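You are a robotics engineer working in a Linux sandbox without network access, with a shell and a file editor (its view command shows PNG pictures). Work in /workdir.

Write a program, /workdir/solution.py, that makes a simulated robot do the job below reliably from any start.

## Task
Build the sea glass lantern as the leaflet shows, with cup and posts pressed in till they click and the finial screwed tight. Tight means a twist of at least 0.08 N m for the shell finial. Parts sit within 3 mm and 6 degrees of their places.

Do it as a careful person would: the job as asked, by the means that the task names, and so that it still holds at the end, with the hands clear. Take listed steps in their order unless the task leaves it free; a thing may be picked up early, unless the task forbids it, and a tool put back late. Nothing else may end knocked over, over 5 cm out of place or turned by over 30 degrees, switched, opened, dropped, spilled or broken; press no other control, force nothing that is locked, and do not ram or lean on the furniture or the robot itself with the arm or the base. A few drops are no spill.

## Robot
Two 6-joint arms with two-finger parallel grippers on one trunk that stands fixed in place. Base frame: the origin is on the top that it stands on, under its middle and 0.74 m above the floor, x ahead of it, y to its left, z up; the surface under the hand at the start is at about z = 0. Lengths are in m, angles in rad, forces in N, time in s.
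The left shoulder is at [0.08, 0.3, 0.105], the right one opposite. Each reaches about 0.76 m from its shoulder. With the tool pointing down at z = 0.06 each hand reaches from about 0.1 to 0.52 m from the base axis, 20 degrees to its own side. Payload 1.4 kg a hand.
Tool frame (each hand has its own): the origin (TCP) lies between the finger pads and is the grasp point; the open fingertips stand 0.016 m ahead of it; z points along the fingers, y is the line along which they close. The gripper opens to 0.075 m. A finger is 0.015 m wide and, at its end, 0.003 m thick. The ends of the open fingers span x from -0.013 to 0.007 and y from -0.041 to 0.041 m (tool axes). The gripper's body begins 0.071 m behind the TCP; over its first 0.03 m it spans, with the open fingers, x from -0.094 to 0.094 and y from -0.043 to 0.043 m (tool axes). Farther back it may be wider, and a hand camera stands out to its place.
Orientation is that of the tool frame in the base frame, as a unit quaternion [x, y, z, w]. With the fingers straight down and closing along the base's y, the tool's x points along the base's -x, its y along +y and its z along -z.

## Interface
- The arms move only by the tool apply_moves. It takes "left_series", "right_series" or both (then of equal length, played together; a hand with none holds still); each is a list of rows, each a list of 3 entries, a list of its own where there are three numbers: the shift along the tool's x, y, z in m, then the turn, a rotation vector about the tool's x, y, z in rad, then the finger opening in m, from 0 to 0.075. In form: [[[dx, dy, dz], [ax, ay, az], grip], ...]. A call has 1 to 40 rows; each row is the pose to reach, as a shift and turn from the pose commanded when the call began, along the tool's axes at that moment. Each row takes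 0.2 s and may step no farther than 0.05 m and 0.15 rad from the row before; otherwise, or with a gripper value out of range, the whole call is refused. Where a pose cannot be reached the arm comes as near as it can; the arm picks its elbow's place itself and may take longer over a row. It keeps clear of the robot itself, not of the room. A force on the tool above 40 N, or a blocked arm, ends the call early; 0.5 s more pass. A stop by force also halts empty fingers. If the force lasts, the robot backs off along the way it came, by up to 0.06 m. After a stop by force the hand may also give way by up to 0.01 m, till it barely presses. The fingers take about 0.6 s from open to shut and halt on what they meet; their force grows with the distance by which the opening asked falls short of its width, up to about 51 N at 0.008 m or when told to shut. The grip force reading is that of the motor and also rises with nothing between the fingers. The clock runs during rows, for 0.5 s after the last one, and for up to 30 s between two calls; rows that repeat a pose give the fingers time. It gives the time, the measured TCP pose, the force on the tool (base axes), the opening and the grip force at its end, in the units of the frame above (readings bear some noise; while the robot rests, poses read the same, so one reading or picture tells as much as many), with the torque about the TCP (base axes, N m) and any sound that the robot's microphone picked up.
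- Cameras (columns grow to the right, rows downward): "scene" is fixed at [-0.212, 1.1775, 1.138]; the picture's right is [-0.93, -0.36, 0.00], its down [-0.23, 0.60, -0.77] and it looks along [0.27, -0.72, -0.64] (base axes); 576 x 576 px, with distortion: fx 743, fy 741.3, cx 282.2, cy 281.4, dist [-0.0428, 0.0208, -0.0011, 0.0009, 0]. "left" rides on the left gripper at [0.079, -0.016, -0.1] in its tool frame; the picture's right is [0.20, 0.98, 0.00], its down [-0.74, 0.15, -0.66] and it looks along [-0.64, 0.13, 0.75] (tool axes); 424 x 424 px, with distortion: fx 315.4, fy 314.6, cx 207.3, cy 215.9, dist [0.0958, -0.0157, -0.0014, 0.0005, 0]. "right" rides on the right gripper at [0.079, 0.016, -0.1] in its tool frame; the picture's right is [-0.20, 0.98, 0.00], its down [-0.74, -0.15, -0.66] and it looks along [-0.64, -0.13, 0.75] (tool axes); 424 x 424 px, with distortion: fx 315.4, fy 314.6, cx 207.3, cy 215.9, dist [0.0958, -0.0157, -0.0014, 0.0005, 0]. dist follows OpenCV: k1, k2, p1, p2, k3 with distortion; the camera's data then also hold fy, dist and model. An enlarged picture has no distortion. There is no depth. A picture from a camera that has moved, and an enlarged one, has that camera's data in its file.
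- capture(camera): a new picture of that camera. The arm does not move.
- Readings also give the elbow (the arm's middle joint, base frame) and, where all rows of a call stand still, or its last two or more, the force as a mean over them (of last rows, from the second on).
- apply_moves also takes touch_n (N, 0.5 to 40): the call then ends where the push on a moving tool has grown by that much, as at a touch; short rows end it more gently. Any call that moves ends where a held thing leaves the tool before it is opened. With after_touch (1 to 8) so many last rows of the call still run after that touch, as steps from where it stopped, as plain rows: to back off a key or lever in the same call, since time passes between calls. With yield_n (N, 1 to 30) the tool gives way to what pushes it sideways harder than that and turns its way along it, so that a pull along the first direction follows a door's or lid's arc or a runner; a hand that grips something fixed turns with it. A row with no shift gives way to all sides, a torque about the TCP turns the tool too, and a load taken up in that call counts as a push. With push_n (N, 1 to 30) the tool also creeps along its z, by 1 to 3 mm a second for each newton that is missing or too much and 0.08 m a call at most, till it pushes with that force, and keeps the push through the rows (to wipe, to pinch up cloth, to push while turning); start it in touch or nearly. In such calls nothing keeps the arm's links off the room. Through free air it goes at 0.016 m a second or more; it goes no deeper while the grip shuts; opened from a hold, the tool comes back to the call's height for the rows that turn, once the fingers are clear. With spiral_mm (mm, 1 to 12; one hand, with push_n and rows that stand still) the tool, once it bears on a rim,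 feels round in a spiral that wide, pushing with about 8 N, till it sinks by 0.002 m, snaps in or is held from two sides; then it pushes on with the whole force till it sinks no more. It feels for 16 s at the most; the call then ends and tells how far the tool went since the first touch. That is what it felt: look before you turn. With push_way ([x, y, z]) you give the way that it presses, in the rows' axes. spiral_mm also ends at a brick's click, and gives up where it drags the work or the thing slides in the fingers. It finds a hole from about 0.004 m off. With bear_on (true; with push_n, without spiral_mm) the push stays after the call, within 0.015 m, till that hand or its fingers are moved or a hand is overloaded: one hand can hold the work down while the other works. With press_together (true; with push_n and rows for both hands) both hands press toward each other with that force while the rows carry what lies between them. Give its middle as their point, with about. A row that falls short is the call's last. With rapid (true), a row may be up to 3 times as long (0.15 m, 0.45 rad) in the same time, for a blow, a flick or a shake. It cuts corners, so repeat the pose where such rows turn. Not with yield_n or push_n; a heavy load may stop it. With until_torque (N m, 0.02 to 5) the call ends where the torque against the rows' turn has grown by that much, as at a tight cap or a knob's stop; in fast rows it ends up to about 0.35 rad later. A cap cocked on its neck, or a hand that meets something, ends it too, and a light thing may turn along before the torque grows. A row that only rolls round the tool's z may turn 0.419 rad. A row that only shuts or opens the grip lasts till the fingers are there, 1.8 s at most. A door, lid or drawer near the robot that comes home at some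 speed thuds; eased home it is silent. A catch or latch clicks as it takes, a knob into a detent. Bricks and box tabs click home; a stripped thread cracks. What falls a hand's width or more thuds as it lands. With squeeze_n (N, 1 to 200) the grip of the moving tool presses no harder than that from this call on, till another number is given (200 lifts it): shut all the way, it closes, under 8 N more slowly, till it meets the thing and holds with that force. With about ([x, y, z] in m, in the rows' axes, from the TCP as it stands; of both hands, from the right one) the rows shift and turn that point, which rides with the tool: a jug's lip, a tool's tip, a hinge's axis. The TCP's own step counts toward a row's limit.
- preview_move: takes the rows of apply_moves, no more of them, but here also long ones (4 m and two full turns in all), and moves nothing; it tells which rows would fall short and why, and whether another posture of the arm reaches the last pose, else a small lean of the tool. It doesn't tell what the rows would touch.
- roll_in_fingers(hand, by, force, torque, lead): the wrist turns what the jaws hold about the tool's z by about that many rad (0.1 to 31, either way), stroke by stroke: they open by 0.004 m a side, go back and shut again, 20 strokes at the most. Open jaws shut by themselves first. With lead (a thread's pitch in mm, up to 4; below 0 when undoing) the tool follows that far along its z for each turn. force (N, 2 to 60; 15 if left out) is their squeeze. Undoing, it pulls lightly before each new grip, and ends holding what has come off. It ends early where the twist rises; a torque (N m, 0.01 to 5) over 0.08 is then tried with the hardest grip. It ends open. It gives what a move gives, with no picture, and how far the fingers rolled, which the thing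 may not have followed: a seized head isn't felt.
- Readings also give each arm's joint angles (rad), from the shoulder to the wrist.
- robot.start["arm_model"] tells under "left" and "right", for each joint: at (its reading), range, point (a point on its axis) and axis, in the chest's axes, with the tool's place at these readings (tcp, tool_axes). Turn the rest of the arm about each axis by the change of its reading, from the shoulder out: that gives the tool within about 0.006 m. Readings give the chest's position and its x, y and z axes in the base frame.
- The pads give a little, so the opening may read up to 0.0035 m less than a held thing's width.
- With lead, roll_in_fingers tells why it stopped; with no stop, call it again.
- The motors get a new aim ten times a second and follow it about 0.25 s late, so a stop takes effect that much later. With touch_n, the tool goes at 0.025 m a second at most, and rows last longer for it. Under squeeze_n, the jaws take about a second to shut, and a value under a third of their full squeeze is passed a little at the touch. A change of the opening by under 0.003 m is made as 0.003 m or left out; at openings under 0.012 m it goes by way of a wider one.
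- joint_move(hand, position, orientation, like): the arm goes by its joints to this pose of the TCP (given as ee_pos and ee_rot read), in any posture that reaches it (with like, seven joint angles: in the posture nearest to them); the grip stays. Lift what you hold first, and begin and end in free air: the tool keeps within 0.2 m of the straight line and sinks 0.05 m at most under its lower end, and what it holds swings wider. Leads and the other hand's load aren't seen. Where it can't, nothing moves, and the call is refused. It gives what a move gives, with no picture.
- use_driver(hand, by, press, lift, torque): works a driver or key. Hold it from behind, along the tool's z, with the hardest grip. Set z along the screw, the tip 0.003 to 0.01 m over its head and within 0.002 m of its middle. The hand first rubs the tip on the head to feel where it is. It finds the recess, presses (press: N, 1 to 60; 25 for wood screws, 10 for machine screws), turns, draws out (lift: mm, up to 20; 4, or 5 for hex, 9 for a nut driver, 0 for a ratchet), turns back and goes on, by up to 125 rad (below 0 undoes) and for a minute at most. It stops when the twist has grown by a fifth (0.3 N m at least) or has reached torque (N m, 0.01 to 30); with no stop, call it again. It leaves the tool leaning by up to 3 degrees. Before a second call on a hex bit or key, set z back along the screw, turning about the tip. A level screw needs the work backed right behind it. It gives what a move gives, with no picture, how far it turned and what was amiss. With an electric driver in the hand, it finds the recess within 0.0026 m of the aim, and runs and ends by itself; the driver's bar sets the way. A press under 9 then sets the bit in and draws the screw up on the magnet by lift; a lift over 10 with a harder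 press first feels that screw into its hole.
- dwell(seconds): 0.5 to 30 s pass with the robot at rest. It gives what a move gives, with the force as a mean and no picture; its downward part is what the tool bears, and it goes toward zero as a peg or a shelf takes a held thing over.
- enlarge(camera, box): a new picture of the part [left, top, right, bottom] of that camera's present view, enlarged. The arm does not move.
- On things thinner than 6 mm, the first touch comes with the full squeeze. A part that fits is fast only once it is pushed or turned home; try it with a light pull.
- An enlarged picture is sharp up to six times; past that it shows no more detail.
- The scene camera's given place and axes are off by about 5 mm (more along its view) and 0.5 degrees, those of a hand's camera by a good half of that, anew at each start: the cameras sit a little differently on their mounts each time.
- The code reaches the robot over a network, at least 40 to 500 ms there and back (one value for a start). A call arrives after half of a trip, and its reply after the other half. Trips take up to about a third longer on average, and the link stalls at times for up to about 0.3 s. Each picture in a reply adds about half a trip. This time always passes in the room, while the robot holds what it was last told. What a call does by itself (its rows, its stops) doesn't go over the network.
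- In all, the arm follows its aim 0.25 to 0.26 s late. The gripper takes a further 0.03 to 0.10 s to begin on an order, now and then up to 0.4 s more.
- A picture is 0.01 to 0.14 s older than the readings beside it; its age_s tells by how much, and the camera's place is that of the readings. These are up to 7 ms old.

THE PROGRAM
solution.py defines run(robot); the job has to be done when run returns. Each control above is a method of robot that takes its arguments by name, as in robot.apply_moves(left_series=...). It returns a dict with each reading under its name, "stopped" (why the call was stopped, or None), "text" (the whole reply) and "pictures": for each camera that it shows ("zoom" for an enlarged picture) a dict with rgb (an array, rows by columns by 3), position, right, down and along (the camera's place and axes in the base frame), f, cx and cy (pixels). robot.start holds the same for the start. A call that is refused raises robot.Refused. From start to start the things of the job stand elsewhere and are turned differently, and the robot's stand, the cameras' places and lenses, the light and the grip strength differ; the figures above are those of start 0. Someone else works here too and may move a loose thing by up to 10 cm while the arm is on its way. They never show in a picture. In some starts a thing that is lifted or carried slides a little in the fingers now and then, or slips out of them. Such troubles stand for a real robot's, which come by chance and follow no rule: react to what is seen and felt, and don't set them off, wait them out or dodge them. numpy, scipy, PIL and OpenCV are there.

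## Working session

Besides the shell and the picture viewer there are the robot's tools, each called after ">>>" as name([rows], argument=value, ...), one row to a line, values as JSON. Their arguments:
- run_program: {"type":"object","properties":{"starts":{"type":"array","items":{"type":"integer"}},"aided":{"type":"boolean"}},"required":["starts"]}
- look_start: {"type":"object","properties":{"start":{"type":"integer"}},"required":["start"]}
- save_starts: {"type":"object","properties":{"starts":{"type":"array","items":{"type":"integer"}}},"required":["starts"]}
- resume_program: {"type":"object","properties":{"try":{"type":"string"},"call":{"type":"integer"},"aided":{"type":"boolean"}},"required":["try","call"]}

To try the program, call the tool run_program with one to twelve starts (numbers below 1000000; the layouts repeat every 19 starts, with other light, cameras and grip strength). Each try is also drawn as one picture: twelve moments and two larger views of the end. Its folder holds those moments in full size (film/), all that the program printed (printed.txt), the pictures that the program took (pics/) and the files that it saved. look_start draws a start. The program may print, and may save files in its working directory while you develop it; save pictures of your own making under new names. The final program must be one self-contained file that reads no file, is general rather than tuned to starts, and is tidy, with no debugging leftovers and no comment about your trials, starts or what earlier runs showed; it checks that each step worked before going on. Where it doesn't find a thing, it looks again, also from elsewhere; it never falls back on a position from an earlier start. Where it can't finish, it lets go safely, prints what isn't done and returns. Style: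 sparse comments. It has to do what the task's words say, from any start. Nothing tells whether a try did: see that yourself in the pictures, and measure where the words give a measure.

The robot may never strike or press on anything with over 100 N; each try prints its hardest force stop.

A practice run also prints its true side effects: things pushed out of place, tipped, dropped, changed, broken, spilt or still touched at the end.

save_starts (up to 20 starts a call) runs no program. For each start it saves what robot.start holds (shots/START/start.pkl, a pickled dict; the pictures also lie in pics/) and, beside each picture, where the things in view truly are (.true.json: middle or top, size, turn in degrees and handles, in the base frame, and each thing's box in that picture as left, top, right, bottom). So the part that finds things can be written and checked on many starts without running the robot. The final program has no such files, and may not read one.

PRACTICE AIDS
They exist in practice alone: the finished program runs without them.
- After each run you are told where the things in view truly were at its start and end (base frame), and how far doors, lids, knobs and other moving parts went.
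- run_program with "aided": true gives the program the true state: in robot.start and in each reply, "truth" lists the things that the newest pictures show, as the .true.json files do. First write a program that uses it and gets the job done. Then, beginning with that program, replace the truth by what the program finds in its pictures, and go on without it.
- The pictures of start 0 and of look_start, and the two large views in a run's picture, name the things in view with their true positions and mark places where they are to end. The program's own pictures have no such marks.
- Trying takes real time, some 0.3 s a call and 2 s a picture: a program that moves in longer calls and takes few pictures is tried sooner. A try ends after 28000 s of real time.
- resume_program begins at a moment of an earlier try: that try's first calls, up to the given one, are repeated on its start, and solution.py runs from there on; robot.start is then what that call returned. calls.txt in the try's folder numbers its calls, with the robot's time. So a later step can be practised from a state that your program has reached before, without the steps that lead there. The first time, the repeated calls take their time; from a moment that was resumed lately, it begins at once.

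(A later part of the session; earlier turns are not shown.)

View /workdir/pics/v.png

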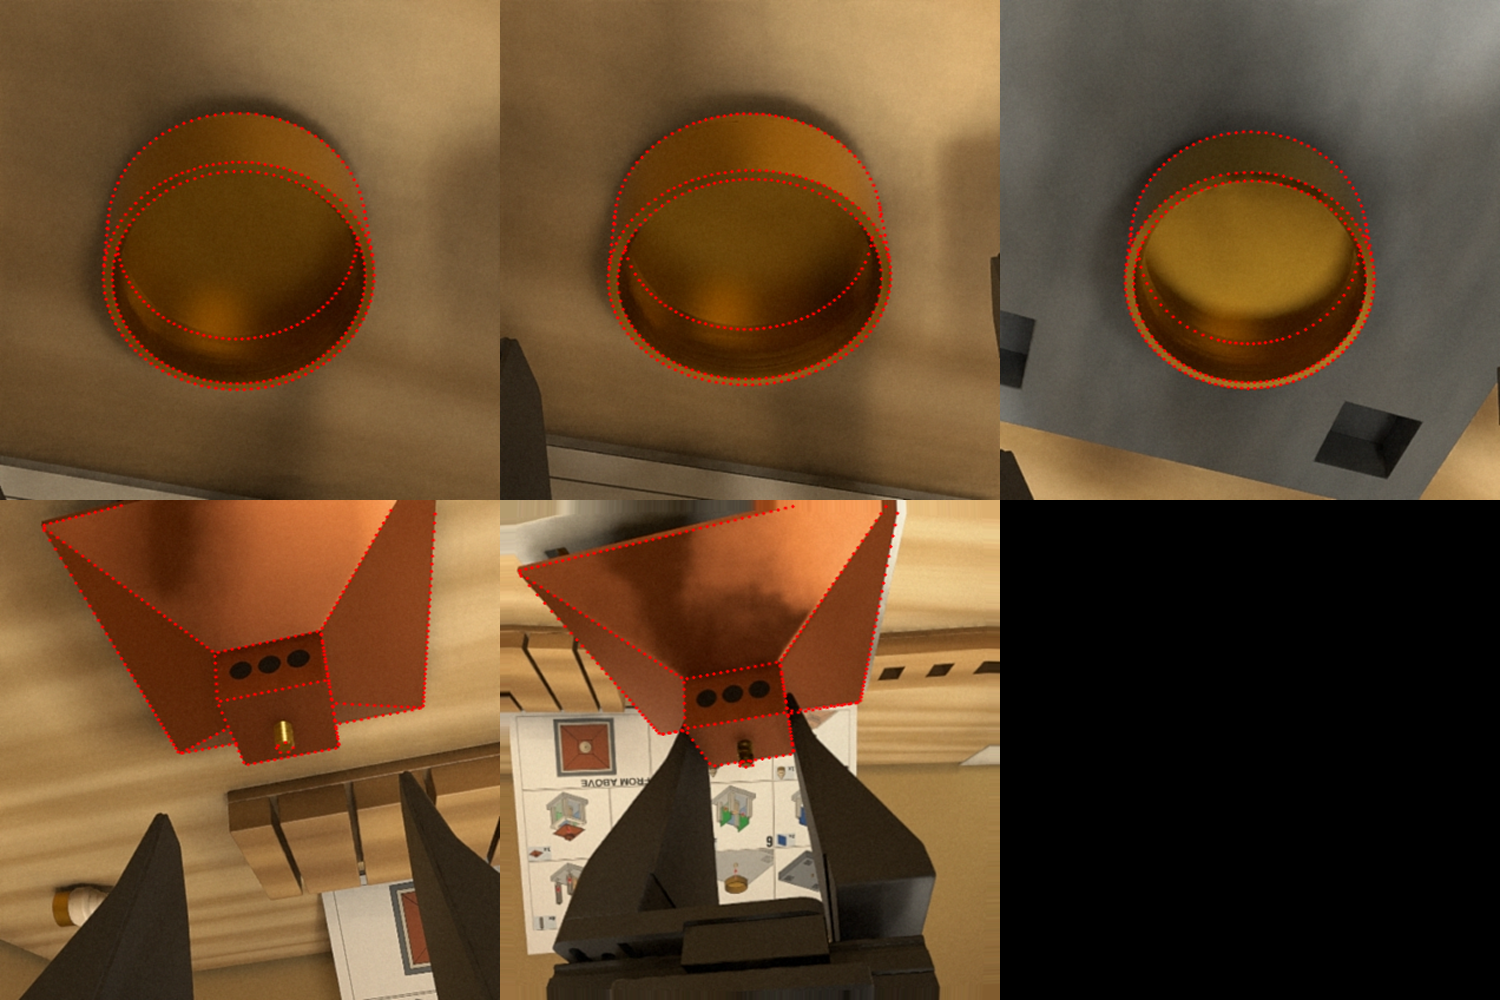

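```bash
cd /workdir && ls && wc -l src/* && cat mk.sh && cat src/a_kin.py src/b_shape.py
```

```text
__pycache__
cal005.pkl
dev.py
lib.py
mk.sh
mont.py
old
pics
pnp.pkl
poses.pkl
runs
shots
solution.py
src
start0
sv.py
t_a.py
t_base.py
t_cal.py
t_dims.py
t_feas.py
t_fric.py
t_fric2.py
t_grip.py
t_kin.py
t_kin2.py
t_lag.py
t_model.py
t_pnp.py
t_ref.py
t_replay.py
t_top.py
t_z.py
tools_layouts.py
vw.py
  178 src/a_kin.py
  217 src/b_shape.py
  206 src/c_world.py
  209 src/d_see.py
  238 src/e_plan.py
  121 src/f_rig.py
  122 src/h_work.py
  163 src/i_build.py
   62 src/x_collect.py
   43 src/x_collect2.py
   20 src/x_collect3.py
   11 src/x_fric.py
   35 src/x_one.py
   40 src/x_pos.py
   36 src/x_rig.py
   18 src/x_seed.py
   18 src/x_settle.py
   12 src/x_two.py
   91 src/y_trace.py
 1840 total
#!/bin/sh
cd /workdir; cat src/[a-m]_*.py src/y_trace.py "$@" > solution.py; python3 -m py_compile solution.py
"""Builds the sea glass lantern with two arms, guided by models of its parts that are fitted to the pictures."""
import collections
import itertools
import math

import cv2
import numpy as np
from scipy.sparse.csgraph import dijkstra
from scipy.spatial import ConvexHull, cKDTree
from scipy.spatial.transform import Rotation

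HANDS = ('left', 'right')
UP = np.array([0.0, 0.0, 1.0])


# ---------------------------------------------------------------- geometry

def unit(v):
    v = np.asarray(v, float)
    return v / np.maximum(np.linalg.norm(v, axis=-1, keepdims=True), 1e-12)


def turn(vector):
    return cv2.Rodrigues(np.asarray(vector, float))[0]


def turn_vector(R):
    return Rotation.from_matrix(R).as_rotvec()


def axis_turn(axis, angle):
    angle = np.asarray(angle, float)
    R = np.zeros(angle.shape + (3, 3))
    i, j = (axis + 1) % 3, (axis + 2) % 3
    R[..., axis, axis] = 1
    R[..., i, i] = R[..., j, j] = np.cos(angle)
    R[..., j, i] = np.sin(angle)
    R[..., i, j] = -np.sin(angle)
    return R


def pose(p=(0, 0, 0), R=None):
    p = np.asarray(p, float)
    R = np.eye(3) if R is None else R
    T = np.zeros(np.broadcast_shapes(p.shape[:-1], R.shape[:-2]) + (4, 4))
    T[..., :3, :3], T[..., :3, 3], T[..., 3, 3] = R, p, 1
    return T


def flat_pose(x, y, z=0.0, yaw=0.0):
    return pose((x, y, z), axis_turn(2, yaw))


def inverse(T):
    R = np.swapaxes(T[..., :3, :3], -1, -2)
    return pose(-(R @ T[..., :3, 3:])[..., 0], R)


def apply(T, points):
    return np.asarray(points, float) @ np.swapaxes(T[..., :3, :3], -1, -2) + (T[:3, 3] if T.ndim == 2 else T[..., None, :3, 3])


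def shifted(T, by):
    T = T.copy()
    T[..., :3, 3] += by
    return T


def nudged(T, step):
    """The pose T, shifted and turned about its own origin along the outer axes."""
    return pose(T[:3, 3] + step[:3], turn(step[3:]) @ T[:3, :3])


def difference(A, B):
    """The step that takes pose B to pose A."""
    return np.r_[A[:3, 3] - B[:3, 3], turn_vector(A[:3, :3] @ B[:3, :3].T)]


def yaw_of(T):
    return math.atan2(T[1, 0] - T[0, 1], T[0, 0] + T[1, 1])


def tilt_of(T):
    return math.acos(np.clip(T[2, 2], -1, 1))


def wrap(angle, period=2 * math.pi):
    return (angle + period / 2) % period - period / 2


def down_tool(heading, tilt):
    """Tool axes: fingers down and leaning by tilt toward the heading, closing across the heading."""
    return axis_turn(2, heading) @ axis_turn(1, -np.asarray(tilt, float)) @ DOWN


# ---------------------------------------------------------------- arms

DOWN = np.diag([-1.0, 1.0, -1.0])
FOOT = {'left': np.array([0.06, 0.3, 0.0]), 'right': np.array([0.06, -0.3, 0.0])}
SHOULDER = np.array([0.02, 0.0, 0.105])
UPPER_ARM = np.array([0.0, 0.0, 0.264])
FOREARM = np.array([0.245, 0.0, 0.06])
WRIST = np.array([0.0, 0.0, -0.074])
WRIST_TO_TCP = np.array([0.044, 0.0, 0.1663])
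JOINT_LOW = np.array([-2.58, -1.535, 0.035, -1.535, -1.535, -2.059])
JOINT_HIGH = np.array([2.58, 2.059, 3.054, 1.535, 1.535, 2.059])
LINK_MASSES = ((1, 1, 1.2, (0, 0, 0.158)), (2, 2, 0.9, (0.122, 0, 0.03)), (3, 3, 0.45, (0.05, 0, -0.05)),
               (5, 5, 0.9, (-0.044, 0, -0.1)))


def tool_reading(reply, hand):
    return pose(reply[hand + '_ee_pos'], Rotation.from_quat(reply[hand + '_ee_rot']).as_matrix())


def links(hand, q):
    """Frames of the turret, upper arm, forearm, wrist, hand and tool."""
    q = np.asarray(q, float)
    R0 = axis_turn(2, q[..., 0])
    R1 = R0 @ axis_turn(1, q[..., 1])
    R2 = R1 @ axis_turn(1, q[..., 2] - math.pi / 2)
    R3 = R2 @ axis_turn(1, q[..., 3] - math.pi / 2)
    R4 = R3 @ axis_turn(0, q[..., 4])
    R5 = R4 @ axis_turn(2, q[..., 5]) @ DOWN
    shoulder = FOOT[hand] + R0 @ SHOULDER
    elbow = shoulder + R1 @ UPPER_ARM
    wrist = elbow + R2 @ FOREARM
    centre = wrist + R3 @ WRIST
    return [pose(FOOT[hand], R0), pose(shoulder, R1), pose(elbow, R2), pose(wrist, R3), pose(centre, R4),
            pose(centre + R5 @ WRIST_TO_TCP, R5)]


def forward(hand, q):
    return links(hand, q)[-1]


def solve(hand, T, offsets=0.0):
    """Joint angles for tool poses, and how far they are from the nearest limit (below 0: out of reach)."""
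    R = T[..., :3, :3]
    centre = T[..., :3, 3] - R @ WRIST_TO_TCP - FOOT[hand]
    q0 = np.arctan2(centre[..., 1], centre[..., 0])
    M = axis_turn(2, -q0) @ R @ DOWN
    pitch = np.arctan2(M[..., 0, 2], M[..., 2, 2])
    q4 = np.arcsin(np.clip(-M[..., 1, 2], -1, 1))
    q5 = np.arctan2(M[..., 1, 0], M[..., 1, 1])
    radius = np.hypot(centre[..., 0], centre[..., 1])
    x = radius - SHOULDER[0] - WRIST[2] * np.sin(pitch)
    z = centre[..., 2] - SHOULDER[2] - WRIST[2] * np.cos(pitch)
    a, b = UPPER_ARM[2], np.linalg.norm(FOREARM)
    cosine = (x * x + z * z - a * a - b * b) / (2 * a * b)
    bend = np.arccos(np.clip(cosine, -1, 1))
    q1 = np.arctan2(x, z) - np.arctan2(b * np.sin(bend), a + b * np.cos(bend))
    q2 = bend + math.atan2(FOREARM[2], FOREARM[0])
    q = np.stack([q0, q1, q2, wrap(pitch + math.pi - q1 - q2), q4, q5], -1)
    room = np.minimum(q - offsets - JOINT_LOW, JOINT_HIGH + offsets - q).min(-1)
    return q, np.minimum(room, np.minimum(bend - 0.3, (radius - 0.07) * 10))


def joint_lines(frames):
    """A point on each joint's axis, and the axis."""
    which = ((0, 2), (1, 1), (2, 1), (3, 1), (4, 0), (4, 2))
    return (np.stack([frames[k][..., :3, 3] for k, _ in which], -2),
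            np.stack([frames[k][..., :3, axis] for k, axis in which], -2))


def jacobian(hand, q, point):
    points, axes = joint_lines(links(hand, q))
    return np.c_[np.cross(axes, point - points), axes].T


def gravity_load(hand, q):
    """The torque that the arm's weight puts on each joint."""
    frames = links(hand, q)
    points, axes = joint_lines(frames)
    load = np.zeros(np.shape(q))
    for link, last_joint, mass, middle in LINK_MASSES:
        lever = apply(frames[link], [middle]) - points
        load[..., :last_joint + 1] += (np.cross(lever, -9.81 * mass * UP) * axes).sum(-1)[..., :last_joint + 1]
    return load


# ---------------------------------------------------------------- shapes

class Solid:
    """A convex solid, given by its corners."""

    def __init__(self, *corners):
        self.corners = np.vstack(corners).astype(float)
        planes = ConvexHull(self.corners).equations
        self.planes = planes[np.unique(planes.round(5) + 0.0, axis=0, return_index=True)[1]]
        self.middle = (self.corners.min(0) + self.corners.max(0)) / 2
        self.radius = np.linalg.norm(self.corners - self.middle, axis=1).max()

    def distance(self, points):
        return (points @ self.planes[:, :3].T + self.planes[:, 3]).max(-1)

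    def hides(self, points, eye, grow):
        """Which of the points the solid hides from the eye."""
        near = passes_near(points, eye, self.middle, self.radius + 2 * abs(grow))
        if near.any():
            height = points[near] @ self.planes[:, :3].T + self.planes[:, 3] - grow
            slope = (eye - points[near]) @ self.planes[:, :3].T
            at = -height / np.where(np.abs(slope) < 1e-12, 1e-12, slope)
            enter = np.where(slope <= -1e-12, at, 0).max(1)
            leave = np.where(slope > -1e-12, at, 1).min(1)
            near[near] = np.maximum(enter, 0) < np.minimum(leave, 1)
        return near


def passes_near(points, eye, middle, radius):
    rays = eye - points
    along = np.clip(((middle - points) * rays).sum(-1) / (rays * rays).sum(-1), 0, 1)
    return np.linalg.norm(points + along[..., None] * rays - middle, axis=-1) < radius


def box(x, y, z):
    return Solid(list(itertools.product(x, y, z)))


def rectangle(half_x, half_y, z, x=0.0, y=0.0):
    return np.array([(x + a * half_x, y + b * half_y, z) for a, b in ((1, 1), (-1, 1), (-1, -1), (1, -1))])


def square(half, z, x=0.0, y=0.0):
    return rectangle(half, half, z, x, y)


def circle(radius, z, n=16):
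    a = np.arange(n) * 2 * math.pi / n
    return np.c_[radius * np.cos(a), radius * np.sin(a), np.full(n, z)]


def turned(profile, n=24):
    return Solid(*[circle(r, z, n) for r, z in profile])


def walls(profile):
    return [a + b for a, b in zip(profile, profile[1:])]


def loop(points):
    return list(zip(points, np.roll(points, -1, 0)))


def cage(*levels):
    """The edges of a stack of polygons."""
    return [e for level in levels for e in loop(level)] + [e for a, b in zip(levels, levels[1:]) for e in zip(a, b)]


def quarters(*points):
    return [np.vstack(points) @ axis_turn(2, k * math.pi / 2).T for k in range(4)]


def along_edges(edges, lengths, gap):
    """Evenly spread points on edges, and the edge of each."""
    counts = np.clip(np.round(lengths / gap), 1, 60).astype(int)
    edge = np.repeat(np.arange(len(edges)), counts)
    share = (np.arange(len(edge)) - np.repeat(np.cumsum(counts) - counts, counts) + 0.5) / counts[edge]
    return edges[edge, 0] + (edges[edge, 1] - edges[edge, 0]) * share[:, None], edge


class Shape:
    """Solids that hide, a hull that collides, and the edges that show in a picture."""

    def __init__(self, solids, edges=(), rings=(), cones=(), hull=None, period=math.pi / 2):
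        self.solids, self.hull, self.cones, self.period = list(solids), list(hull or solids), list(cones), period
        ring_edges = [e for r, z in rings for e in loop(circle(r * 1.001, z, 36 if r > 0.005 else 12))]
        self.edges = np.array(list(edges) + ring_edges).reshape(-1, 2, 3)
        self.corners = np.vstack([s.corners for s in self.hull])
        self.middle = (self.corners.min(0) + self.corners.max(0)) / 2
        self.radius = np.linalg.norm(self.corners - self.middle, axis=1).max()
        self.skin = self.spread_over_hull(300)

    def spread_over_hull(self, count):
        faces = np.vstack([s.corners[ConvexHull(s.corners).simplices] for s in self.hull])
        area = np.linalg.norm(np.cross(faces[:, 1] - faces[:, 0], faces[:, 2] - faces[:, 0]), axis=1)
        random = np.random.default_rng(0)
        chosen = faces[random.choice(len(faces), count, p=area / area.sum())]
        return (chosen * random.dirichlet(np.ones(3), count)[..., None]).sum(1)

    def edges_from(self, eye):
        """The edges, with the outlines that the round walls have from this eye."""
        outlines = []
        for r0, z0, r1, z1 in self.cones:
            cosine = (r0 + (r1 - r0) * (eye[2] - z0) / (z1 - z0)) / max(math.hypot(*eye[:2]), 1e-6)
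            if abs(cosine) < 1:
                for a in math.atan2(eye[1], eye[0]) + np.array([-1, 1]) * math.acos(cosine):
                    outlines.append([(r * math.cos(a), r * math.sin(a), z) for r, z in ((r0, z0), (r1, z1))])
        return np.vstack([self.edges, np.reshape(outlines, (-1, 2, 3))])

    def hides(self, points, eye, grow=-0.0002):
        hidden = passes_near(points, eye, self.middle, self.radius + 2 * abs(grow))
        if hidden.any():
            hidden[hidden] = np.any([solid.hides(points[hidden], eye, grow) for solid in self.solids], 0)
        return hidden

    def distance(self, points):
        return np.min([s.distance(points) for s in self.hull], 0)


# ---------------------------------------------------------------- the kit

BASE_TOP = 0.026
PITCH = 0.048
SOCKET = 0.0105
SOCKET_FLOOR = 0.012
POST_SHOULDER = 0.114
POST_LENGTH = 0.124
PANE_HALF = 0.0435
PANE_HEIGHT = 0.098
FRAME_HEIGHT = 0.012
ROOF_EAVE = 0.0095
ROOF_TOP = 0.0505
STUD_TIP = 0.0585
CUP_FLOOR = 0.011
CUP_HEIGHT = 0.024


def base_shape():
    pin = [(0.00375, BASE_TOP), (0.00375, 0.0318), (0.0026, 0.033)]
    solids = [box((-0.07, 0.07), (-0.07, 0.07), (0.002, SOCKET_FLOOR)), turned(pin, 12)]
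    for strip in ((-0.07, -PITCH - SOCKET), (SOCKET - PITCH, PITCH - SOCKET), (PITCH + SOCKET, 0.07)):
        solids += [box(strip, (-0.07, 0.07), (0.002, BASE_TOP)), box((-0.07, 0.07), strip, (0.002, BASE_TOP))]
    edges = cage(square(0.07, 0.002), square(0.07, BASE_TOP))
    for x, y, _ in square(PITCH, 0):
        edges += loop(square(SOCKET, BASE_TOP, x, y))
    return Shape(solids, edges, cones=walls(pin), hull=[box((-0.07, 0.07), (-0.07, 0.07), (0, BASE_TOP)), solids[1]])


def post_shape():
    pin = [(0.0029, 0.112), (0.0029, 0.121), (0.0012, POST_LENGTH)]
    middle = (0.00597, 0.00597)
    bars = quarters(square(0.00403, 0, *middle), square(0.00403, 0.11, *middle), square(0.00262, POST_SHOULDER, *middle))
    edges = []
    for bar in bars:
        edges += list(zip(bar[[0, 1, 3]], bar[[4, 5, 7]])) + cage(bar[4:8], bar[8:]) + [bar[[0, 1]], bar[[0, 3]]]
    solids = [box((-0.004, 0.004), (-0.004, 0.004), (0, 0.112)), turned(pin, 12)] + [Solid(bar) for bar in bars]
    return Shape(solids, edges, cones=walls(pin), hull=[Solid(square(0.01, 0), square(0.01, POST_SHOULDER)), solids[1]])


def pane_shape():
    half = [(PANE_HALF - 0.003, 0), (PANE_HALF, 0.003), (PANE_HALF, PANE_HEIGHT - 0.003), (PANE_HALF - 0.003, PANE_HEIGHT)]
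    faces = [np.array([(x, y, z) for x, z in half + [(-x, z) for x, z in half[::-1]]]) for y in (-0.0015, 0.0015)]
    return Shape([Solid(*faces)], loop(faces[0]) + loop(faces[1]), period=math.pi)


def frame_shape():
    bars = quarters(list(itertools.product((0.0392, 0.061), (-0.061, 0.061), (0, FRAME_HEIGHT))))
    edges = [e for half in (0.0392, 0.061) for e in cage(square(half, 0), square(half, FRAME_HEIGHT))]
    for x, y, _ in square(PITCH, 0):
        edges += loop(square(0.00365, FRAME_HEIGHT, x, y))
    return Shape([Solid(bar) for bar in bars], edges)


def roof_shape():
    levels = [square(0.055, ROOF_EAVE), square(0.017, 0.0307), square(0.017, ROOF_TOP)]
    stud = [(0.0029, ROOF_TOP), (0.0029, STUD_TIP)]
    solids = [Solid(*levels[:2]), Solid(*levels[1:]), turned(stud, 12), Solid(square(0.037, 0), square(0.038, ROOF_EAVE))]
    return Shape(solids, cage(*levels), rings=stud, cones=walls(stud))


def cup_shape():
    outer, inner = circle(0.0235, 0, 18), circle(0.0223, 0, 18)
    wall = [(0.0235, 0.008), (0.0235, CUP_HEIGHT)]
    foot = turned([(0.0115, 0), (0.0115, 0.008)])
    solids = [foot, turned([wall[0], (0.0235, CUP_FLOOR)])]
    solids += [Solid([p + z * UP for p in (outer[k], outer[k - 1], inner[k], inner[k - 1]) for _, z in wall]) for k in range(18)]
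    return Shape(solids, rings=wall + [(0.022, CUP_HEIGHT), (0.0115, 0)], cones=walls(wall), hull=[foot, turned(wall)], period=0)


def candle_shape():
    wall = [(0.02, 0.0008), (0.02, 0.0492)]
    return Shape([turned(wall, 36)], rings=wall, cones=walls(wall), period=0)


def finial_shape():
    collar = [(0.0125, 0), (0.0125, 0.011)]
    shell = [(0.0125, 0.011), (0.014, 0.013), (0.014, 0.021), (0.001, 0.044)]
    return Shape([turned(collar), turned(shell)], rings=collar, cones=walls(collar) + walls(shell[1:]), period=0)


def block_shape(half_x, half_y, height):
    levels = [rectangle(half_x, half_y, z) for z in (0, height)]
    return Shape([Solid(*levels)], cage(*levels), period=math.pi)


def leaflet_shape():
    sheet = np.array([(-0.0965, 0.21, 0), (-0.0965, -0.21, 0), (0.0965, -0.21, 0.265), (0.0965, 0.21, 0.265)])
    return Shape([Solid(sheet, rectangle(0.0965, 0.21, 0))], loop(sheet), period=2 * math.pi)


SHAPES = {'base': base_shape(), 'post': post_shape(), 'pane': pane_shape(), 'frame': frame_shape(), 'roof': roof_shape(),
          'cup': cup_shape(), 'candle': candle_shape(), 'finial': finial_shape(), 'leaflet': leaflet_shape(),
          'post block': block_shape(0.1, 0.03, 0.028), 'pane block': block_shape(0.085, 0.052, 0.026)}
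RACKS = {'post block': ('post', [flat_pose(x, 0, 0.008) for x in (-0.075, -0.025, 0.025, 0.075)]),
         'pane block': ('pane', [flat_pose(x, 0, 0.008, math.pi / 2) for x in (-0.06, -0.02, 0.02, 0.06)])}
```

```bash
cd /workdir && cat src/c_world.py src/d_see.py
```

```text
# ---------------------------------------------------------------- the robot's own body

# Sections of a finger: z, back edge x, inner face y, outer face y.
FINGER_SECTIONS = np.array([(0.016, -0.006, 0.0, 0.003), (-0.005, -0.023, 0.0005, 0.007), (-0.038, -0.05, 0.002, 0.018),
                            (-0.058, -0.094, 0.003, 0.024)])
FINGER_FRONT = 0.007


def finger_shape():
    levels = [list(itertools.product((back, FINGER_FRONT), (inner, outer), (z,))) for z, back, inner, outer in FINGER_SECTIONS]
    return Shape([Solid(*levels[:3]), Solid(*levels[2:])])


def finger_balls():
    balls = []
    for z in (0.0143, 0.009, 0.003, -0.004, -0.012, -0.022, -0.034, -0.048):
        back, inner, outer = (np.interp(-z, -FINGER_SECTIONS[:, 0], FINGER_SECTIONS[:, k]) for k in (1, 2, 3))
        r = (outer - inner) / 2
        for x in np.linspace(back + r, FINGER_FRONT - r, int((FINGER_FRONT - back) / (1.6 * r + 0.004)) + 2):
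            balls.append((x, inner + r, z, r))
    return np.array(balls)


def rod(start, end, radius, count):
    return np.c_[np.linspace(start, end, count), np.full(count, radius)]


FINGER, FINGER_BALLS = finger_shape(), finger_balls()
PALM = Shape([box((-0.094, 0.009), (-0.07, 0.07), (-0.085, -0.056))])
LINK_BALLS = {
    1: np.vstack([rod((0, 0, 0), (0, 0, 0.2), 0.045, 5), rod((0, 0, 0.264), (0, 0, 0.264), 0.056, 1)]),
    2: np.vstack([rod((0.04, 0, 0.05), (0.245, 0, 0.06), 0.044, 6)]),
    3: np.vstack([rod((0.045, 0, -0.074), (0.075, 0, -0.074), 0.041, 2), rod((0.04, 0, -0.025), (0.04, 0, -0.025), 0.042, 1)]),
    5: np.vstack([rod((-0.044, 0, -0.105), (-0.044, 0, -0.17), 0.035, 3), rod((-0.005, 0, -0.122), (0.06, 0, -0.122), 0.017, 4),
                  rod((-0.08, 0, -0.097), (-0.08, 0, -0.097), 0.02, 1)]
                 + [rod((-0.083, y, -0.074), (-0.004, y, -0.074), 0.016, 5) for y in (-0.031, 0, 0.031)])}
POLE = np.vstack([rod((0, 0, 0.0), (0, 0, 0.0), 0.062, 1), rod((0, 0, 0.05), (-0.22, 0, 0.62), 0.035, 16)])
UPPER_ARM_BALLS = len(LINK_BALLS[1])
HAND_BALLS = UPPER_ARM_BALLS + len(LINK_BALLS[2]) + len(LINK_BALLS[3])


def arm_balls(hand, q, gap):
    """Middles and radii of balls that fill the arm, from the shoulder to the fingertips."""
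    frames = links(hand, q)
    camera = (0.085, -0.017 if hand == 'left' else 0.017, -0.107, 0.027)
    finger = FINGER_BALLS + (0, gap / 2, 0, 0)
    groups = dict(LINK_BALLS)
    groups[5] = np.vstack([groups[5], camera, finger, finger * (1, -1, 1, 1)])
    return (np.concatenate([apply(frames[k], balls[:, :3]) for k, balls in groups.items()], -2),
            np.concatenate([balls[:, 3] for balls in groups.values()]))


# ---------------------------------------------------------------- what is known of the world

DEGREE = math.pi / 180
OFFSET_SPREAD = np.full(6, 2.2 * DEGREE)
STRAY_SPREAD = np.array([0.15, 0.15, 0.18, 0.22, 0.22, 0.22]) * DEGREE
PLAY = np.array([0.0025, 0, 0, 0, 0, 0.0007])
SAG = np.array([0, 0.08, 0.1, 0.25, 0.5, 0.3]) * DEGREE
SAG_SPREAD = np.array([0, 0.04, 0.05, 0.2, 0.3, 0.3]) * DEGREE
ARM_TERMS = {'left': 0, 'right': 18}
BODY_COUNT = 22


def spread(shift, height, tilt, yaw):
    return np.array([shift, shift, height, tilt * DEGREE, tilt * DEGREE, yaw * DEGREE])


class Body:
    """A camera or a thing. Its pose is held relative to its parent: the table (None), a hand or another body."""

    def __init__(self, kind, slot):
        self.kind, self.slot, self.shape = kind, slot, SHAPES.get(kind)
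        self.parent, self.anchor, self.colour = None, None, kind

    def __str__(self):
        return self.kind if self.colour == self.kind else f'{self.colour} {self.kind}'


class World:
    """One Kalman filter over the errors of both arms, the mounts of the cameras and the poses of all things."""

    def __init__(self, start):
        size = 36 + 6 * BODY_COUNT
        self.x, self.P, self.bodies = np.zeros(size), np.zeros((size, size)), []
        self.q = {hand: solve(hand, tool_reading(start, hand))[0] for hand in HANDS}
        self.gap = {hand: start[hand + '_finger_gap'] for hand in HANDS}
        self.wall = -0.47
        self.play = {hand: np.zeros(6) for hand in HANDS}
        self.cameras = {}
        for hand, first in ARM_TERMS.items():
            terms = np.arange(first, first + 18)
            self.P[terms, terms] = np.r_[OFFSET_SPREAD, STRAY_SPREAD, SAG_SPREAD] ** 2
            self.x[terms[12:]] = SAG
            mount = inverse(forward(hand, self.q[hand])) @ camera_pose(start['pictures'][hand])
            self.cameras[hand] = self.add('camera')
            self.put(self.cameras[hand], mount, spread(0.003, 0.006, 0.3, 0.3), hand)
        self.cameras['scene'] = self.add('camera')
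        self.put(self.cameras['scene'], camera_pose(start['pictures']['scene']), spread(0.006, 0.015, 0.5, 0.5))

    def add(self, kind):
        first = 36 + 6 * len(self.bodies)
        self.bodies.append(Body(kind, slice(first, first + 6)))
        return self.bodies[-1]

    def things(self):
        return [body for body in self.bodies if body.shape and body.anchor is not None]

    def children(self, parent):
        return [body for body in self.things() if body.parent == parent]

    def family(self, body):
        return [body] + self.children(body)

    def put(self, body, local, sigmas, parent=None, about=None):
        """Set a pose in the parent's frame afresh; the sigmas hold along the body's own axes, or those of about."""
        body.parent, body.anchor = parent, local.copy()
        self.x[body.slot], self.P[body.slot], self.P[:, body.slot] = 0, 0, 0
        self.doubt(body, sigmas, about)

    def doubt(self, body, sigmas, about=None):
        local = self.local(body)
        about = local if about is None else about
        A = np.zeros((6, 6))
        A[:3, :3] = A[3:, 3:] = about[:3, :3]
        A[:3, 3:] = np.cross(about[:3, :3].T, local[:3, 3] - about[:3, 3]).T
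        self.P[body.slot, body.slot] += (A * sigmas ** 2) @ A.T

    def local(self, body):
        return nudged(body.anchor, self.x[body.slot])

    def offsets(self, hand):
        return self.x[ARM_TERMS[hand]:][:6]

    def joint_errors(self, hand, q):
        offsets, stray, sag = self.x[ARM_TERMS[hand]:][:18].reshape(3, 6)
        return offsets + stray + sag * gravity_load(hand, q)

    def joints(self, hand):
        """The joint angles as they truly are."""
        return self.q[hand] + self.joint_errors(hand, self.q[hand]) + self.play[hand]

    def note_joints(self, hand, q, by_way_of=()):
        """Take new readings. The farther the arm has gone, the less is still known of its stray errors."""
        for step in np.diff([self.q[hand], *by_way_of, q], axis=0):
            self.play[hand] = np.clip(self.play[hand] - step, -PLAY, PLAY)
        moved = np.abs(q - self.q[hand])
        keep = math.exp(-np.linalg.norm(moved) / 0.7) * (1 - 0.2 * np.minimum(moved / 0.01, 1))
        terms = np.arange(6, 12) + ARM_TERMS[hand]
        self.x[terms] *= keep
        self.P[terms] *= keep[:, None]
        self.P[:, terms] *= keep
        self.P[terms, terms] += (1 - keep ** 2) * STRAY_SPREAD ** 2
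        self.q[hand] = q

    def pose(self, node):
        if node is None:
            return np.eye(4)
        return forward(node, self.joints(node)) if node in HANDS else self.pose(node.parent) @ self.local(node)

    def motion(self, node):
        """The pose of a hand or body, and its twist about the origin for a change in each term of the state."""
        G = np.zeros((6, len(self.x)))
        if node is None:
            return np.eye(4), G
        if node in HANDS:
            q = self.joints(node)
            J = jacobian(node, q, np.zeros(3))
            G[:, ARM_TERMS[node]:][:, :18] = np.c_[J, J, J * gravity_load(node, q)]
            return forward(node, q), G
        above, G = self.motion(node.parent)
        T, axes = above @ self.local(node), above[:3, :3]
        G[:, node.slot] = np.block([[axes, np.cross(T[:3, 3], axes.T).T], [np.zeros((3, 3)), axes]])
        return T, G

    def corrected(self, x0, P, slopes, misses, weights):
        """One step of the iterated update from the prior x0, P; gives the new state and its covariance."""
        used = np.flatnonzero(slopes.any(0))
        J = slopes[:, used]
        H = J.T @ (J * weights[:, None])
        gain = np.linalg.solve(np.eye(len(used)) + P[np.ix_(used, used)] @ H, P[used]).T
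        x = x0 + gain @ (J.T @ (weights * misses) + H @ (self.x - x0)[used])
        P = P - gain @ H @ P[used]
        return x, (P + P.T) / 2

    def hidden(self, points, camera, eye, but=(), hands=HANDS):
        """Which points the robot, or things other than those named, hide from a camera at eye."""
        hidden = np.zeros(len(points), bool)
        covers = [(body.shape, self.pose(body), -0.0002) for body in self.things() if body not in but]
        balls = [POLE]
        for hand in hands:
            q = self.joints(hand)
            for side in (1, -1):
                finger = forward(hand, q) @ pose((0, side * self.gap[hand] / 2, 0), np.diag([1.0, side, 1.0]))
                covers.append((FINGER, finger, 0.0015))
            if hand == camera:
                covers.append((PALM, forward(hand, q), 0.0))
            else:
                balls.append(np.column_stack(arm_balls(hand, q, 0))[:-2 * len(FINGER_BALLS)])
        for shape, T, grow in covers:
            back = inverse(T)
            hidden |= shape.hides(apply(back, points), apply(back, eye), grow)
        balls = np.vstack(balls)
        return hidden | passes_near(points[:, None], eye, balls[:, :3], balls[:, 3]).any(1)


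# ---------------------------------------------------------------- pictures

BINS = 8
EDGE_CONTRAST = 0.3


def camera_pose(data):
    u, _, v = np.linalg.svd(np.array([data['right'], data['down'], data['along']], float).T)
    return pose(data['position'], u @ v)


def edge_worth(gradient):
    return gradient ** 2 / (gradient ** 2 + EDGE_CONTRAST ** 2)


class Picture:
    """A picture without distortion."""

    def __init__(self, camera, data):
        self.camera, self.f, self.centre = camera, data['f'], np.array([data['cx'], data['cy']])
        self.rgb = np.asarray(data['rgb'])
        self.size = np.array(self.rgb.shape[1::-1])
        if 'dist' in data:
            K = np.array([[self.f, 0, data['cx']], [0, data['fy'], data['cy']], [0, 0, 1]])
            even = np.array([K[0], [0, self.f, data['cy']], K[2]])
            maps = cv2.initUndistortRectifyMap(K, np.asarray(data['dist'], float), None, even, tuple(self.size), cv2.CV_32FC1)
            self.rgb = cv2.remap(self.rgb, *maps, cv2.INTER_CUBIC, borderMode=cv2.BORDER_REPLICATE)
        self.tone = cv2.GaussianBlur(np.sqrt(self.rgb.astype(np.float32) + 4), (0, 0), 0.7)
        self.maps = {}

    def pixels(self, eye, points):
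        seen = apply(inverse(eye), points)
        return seen[..., :2] / np.maximum(seen[..., 2:], 1e-3) * self.f + self.centre

    def rays(self, eye, pixels):
        pixels = np.atleast_2d(pixels)
        return np.c_[(pixels - self.centre) / self.f, np.ones(len(pixels))] @ eye[:3, :3].T

    def shows(self, pixels, border=4):
        return ((pixels > border) & (pixels < self.size - 1 - border)).all(-1)

    def edges_across(self, pixels, normals, reach, count=4):
        """Offsets and worth of the strongest edges on the lines through the pixels."""
        steps = np.arange(-reach - 1, reach + 2)[:, None]
        profile = 0
        for side in (-1.5, 0, 1.5):
            at = (pixels[:, None] + steps * normals[:, None] + side * (normals[:, ::-1] * (1, -1))[:, None]).astype(np.float32)
            profile = profile + cv2.remap(self.tone, at, None, cv2.INTER_LINEAR, borderMode=cv2.BORDER_REPLICATE) / 3
        gradient = np.linalg.norm(profile[:, 2:] - profile[:, :-2], axis=2) / 2
        a, b, c = gradient[:, :-2], gradient[:, 1:-1], gradient[:, 2:]
        peaks = np.where((b > a) & (b >= c), b, 0)
        offsets = np.arange(1 - reach, reach) + np.clip(0.5 * (a - c) / np.minimum(a - 2 * b + c, -1e-6), -0.5, 0.5)
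        best = np.argsort(-peaks, 1)[:, :count]
        return np.take_along_axis(offsets, best, 1), edge_worth(np.take_along_axis(peaks, best, 1))

    def edge_maps(self, cell):
        """For each direction, how clearly an edge runs near each cell of the shrunken picture."""
        if cell not in self.maps:
            tone = cv2.resize(self.tone, None, fx=1 / cell, fy=1 / cell, interpolation=cv2.INTER_AREA)
            gx, gy = cv2.Sobel(tone, -1, 1, 0, scale=1 / 8), cv2.Sobel(tone, -1, 0, 1, scale=1 / 8)
            xx, xy, yy = (gx * gx).sum(2), (gx * gy).sum(2), (gy * gy).sum(2)
            maps = []
            for a in np.arange(BINS) * math.pi / BINS:
                across = xx * math.cos(a) ** 2 + xy * math.sin(2 * a) + yy * math.sin(a) ** 2
                worth = across / (across + EDGE_CONTRAST ** 2) * (across > 0.8 * (xx + yy))
                maps.append(cv2.GaussianBlur(worth.astype(np.float32), (0, 0), 1.0))
            self.maps[cell] = np.minimum(np.array(maps) * 1.3, 1)
        return self.maps[cell]

    def shift_scores(self, outlines, cell, window):
        """For each outline (pixels, normals), how well it lies on edges at every shift within the window."""
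        n = int(window / cell) + 1
        maps = np.pad((self.edge_maps(cell) * 255).astype(np.uint8), ((0, 0), (2 * n + 1,) * 2, (2 * n + 1,) * 2), constant_values=25)
        patches = np.lib.stride_tricks.sliding_window_view(maps, (2 * n + 1, 2 * n + 1), (1, 2))
        scores = []
        for pixels, normals in outlines:
            at = np.clip(np.round((pixels + 0.5) / cell - 0.5).astype(int) + n + 1, 0, np.array(patches.shape[2:0:-1]) - 1)
            direction = np.round(np.arctan2(normals[:, 1], normals[:, 0]) / math.pi * BINS).astype(int) % BINS
            scores.append(patches[direction, at[:, 1], at[:, 0]].sum(0, dtype=np.float32) / (255 * max(len(at), 20)))
        return np.array(scores), np.stack(np.meshgrid(*[np.arange(-n, n + 1) * cell] * 2), -1)


def outline(picture, eye, shape, T, gap, border=4):
    """Points on the edges of a shape that face the camera, in its own frame, with their pixels and normals."""
    local_eye = apply(inverse(T), eye[:3, 3])
    edges = shape.edges_from(local_eye)
    edges = edges[(apply(inverse(eye) @ T, edges)[..., 2] > 0.02).all(1)]
    ends = picture.pixels(eye, apply(T, edges))
    lengths = np.linalg.norm(ends[:, 1] - ends[:, 0], axis=1)
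    points, edge = along_edges(edges, lengths, gap)
    pixels = picture.pixels(eye, apply(T, points))
    keep = picture.shows(pixels, border) & ((np.arange(len(edge)) * 0.618034) % 1 < lengths[edge] / gap)
    keep[keep] = ~shape.hides(points[keep], local_eye)
    return points[keep], pixels[keep], (unit(ends[:, 1] - ends[:, 0])[:, ::-1] * (-1, 1))[edge[keep]]


class Sight:
    """The edges of some bodies, as a picture should show them."""

    def __init__(self, world, picture, bodies, gap, border=4):
        self.world, self.picture, self.bodies = world, picture, bodies
        eye = world.pose(world.cameras[picture.camera])
        poses = [world.pose(body) for body in bodies]
        parts = [outline(picture, eye, body.shape, T, gap, border) for body, T in zip(bodies, poses)]
        owner = np.concatenate([np.full(len(part[0]), k) for k, part in enumerate(parts)])
        points, pixels, normals = (np.vstack(column) for column in zip(*parts))
        placed = np.vstack([apply(T, part[0]) for T, part in zip(poses, parts)])
        seen = ~world.hidden(placed, picture.camera, eye[:3, 3], bodies)
        for k, (body, T) in enumerate(zip(bodies, poses)):
            rest = seen & (owner != k)
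            seen[rest] = ~body.shape.hides(apply(inverse(T), placed[rest]), apply(inverse(T), eye[:3, 3]))
        self.owner, self.points, self.pixels, self.normals = owner[seen], points[seen], pixels[seen], normals[seen]
        self.scale = picture.f / np.linalg.norm(placed[seen] - eye[:3, 3], axis=1)

    def __len__(self):
        return len(self.points)

    def project(self):
        """Where the points lie for the present state, and how they move with each of its terms."""
        eye, eye_motion = self.world.motion(self.world.cameras[self.picture.camera])
        pixels, slopes = np.zeros((len(self), 2)), np.zeros((len(self), 2, len(self.world.x)))
        for k in np.unique(self.owner):
            T, motion = self.world.motion(self.bodies[k])
            mine = self.owner == k
            points = apply(T, self.points[mine])
            seen = apply(inverse(eye), points)
            flat = seen[:, :2] / seen[:, 2:]
            pull = (eye[:3, :2].T - flat[..., None] * eye[:3, 2]) * self.picture.f / seen[:, 2, None, None]
            pixels[mine] = flat * self.picture.f + self.picture.centre
            slopes[mine] = np.concatenate([pull, np.cross(points[:, None], pull)], 2) @ (motion - eye_motion)
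        return pixels, slopes


def align(world, picture, bodies):
    """Search as widely as the state is in doubt, and move it to where the bodies' edges meet the picture's."""
    P = world.P
    for _ in range(3):
        sight = Sight(world, picture, bodies, 8, -10)
        if len(sight) < 12:
            return
        some = np.unique(np.linspace(0, len(sight) - 1, 220).astype(int))
        pixels, slopes = (a[some] for a in sight.project())
        used = np.flatnonzero(slopes.any((0, 1)))
        values, vectors = np.linalg.eigh(P[np.ix_(used, used)])
        moves = slopes[..., used] @ (vectors * np.sqrt(np.maximum(values, 0)))
        mean = moves.mean(0)
        shift_doubt = mean @ mean.T + np.eye(2) * 4
        window = min(3.2 * math.sqrt(shift_doubt.diagonal().max()) + 2, 160)
        modes, sizes, _ = np.linalg.svd((moves - mean).reshape(2 * len(some), -1), full_matrices=False)
        modes, sizes = (modes * sizes).T[:4].reshape(-1, len(some), 2), sizes[:4] / math.sqrt(len(some))
        for cell in (1, 1.5, 2, 3, 4):
            halves = np.round(sizes / cell * 1.0).astype(int)
            if np.prod(2 * halves + 1) * (window / cell) ** 2 < 45000:
                break
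        halves = np.minimum(halves, (4, 2, 1, 0)[:len(halves)])
        grid = np.array(list(itertools.product(*[np.arange(-h, h + 1) * 2.4 / (h + 0.5) for h in halves])))
        guesses = pixels + np.tensordot(grid, modes, 1)
        scores, shifts = picture.shift_scores([(guess, sight.normals[some]) for guess in guesses], cell, window)
        scores -= 0.004 * ((grid ** 2).sum(1)[:, None, None] + (shifts @ np.linalg.inv(shift_doubt) * shifts).sum(2))
        k, row, column = np.unravel_index(scores.argmax(), scores.shape)
        weights = np.full(2 * len(some), 2.0 / len(some) / cell ** 2)
        x0 = world.x
        for _ in range(2):
            world.x, narrowed = world.corrected(x0, P, slopes.reshape(len(weights), -1), (guesses[k] + shifts[row, column] - pixels).ravel(), weights)
            pixels, slopes = (a[some] for a in sight.project())
        P = narrowed
        if cell < 2:
            return


def fit(world, picture, bodies, x0):
    """Lay the bodies' edges on the picture's. Gives the new covariance, and each body's share of edges met and count."""
    for reach, blur in ((7, 2.5), (4, 1.3), (3, 0.8)):
        sight = Sight(world, picture, bodies, 5)
        if len(sight) < 12:
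            return world.P, np.zeros(len(bodies)), np.zeros(len(bodies))
        offsets, worth = picture.edges_across(sight.pixels, sight.normals, reach)
        for _ in range(3):
            pixels, slopes = sight.project()
            misses = offsets - ((pixels - sight.pixels) * sight.normals).sum(1)[:, None]
            odds = worth * np.exp(-misses ** 2 / (2 * (blur ** 2 + (0.0001 * sight.scale[:, None]) ** 2)))
            odds /= odds.sum(1, keepdims=True) + 0.1
            met = odds.sum(1)
            totals = np.bincount(sight.owner, met, len(bodies))
            weights = met * np.minimum(1, 20 / (totals + 1e-9))[sight.owner] / (0.6 ** 2 + (0.00012 * sight.scale) ** 2)
            world.x, P = world.corrected(x0, world.P, np.einsum('nij,ni->nj', slopes, sight.normals),
                                         (odds * misses).sum(1) / (met + 1e-9), weights)
    counts = np.bincount(sight.owner, minlength=len(bodies))
    return P, np.bincount(sight.owner, met > 0.5, len(bodies)) / np.maximum(counts, 1), counts


def observe(world, picture, bodies, search=True, least=0.55):
    """Update the world from a picture. True if the bodies were seen, False if they should have been, else None."""
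    x0 = world.x
    if len(Sight(world, picture, bodies, 5)) < 25:
        return None
    if search:
        align(world, picture, bodies)
    P, shares, counts = fit(world, picture, bodies, x0)
    doubt = np.sqrt(world.P.diagonal()) + 1e-9
    surprise = (world.x - x0) / doubt @ np.linalg.solve(world.P / np.outer(doubt, doubt) + 1e-9 * np.eye(len(x0)), (world.x - x0) / doubt)
    world.last = (bodies[0].kind, shares @ counts / max(counts.sum(), 1), counts.sum(), surprise)  # DEBUG
    if counts.sum() >= 25 and shares @ counts > least * counts.sum() and surprise < 60:
        world.P = P
        return True
    world.x = x0
    return False
```

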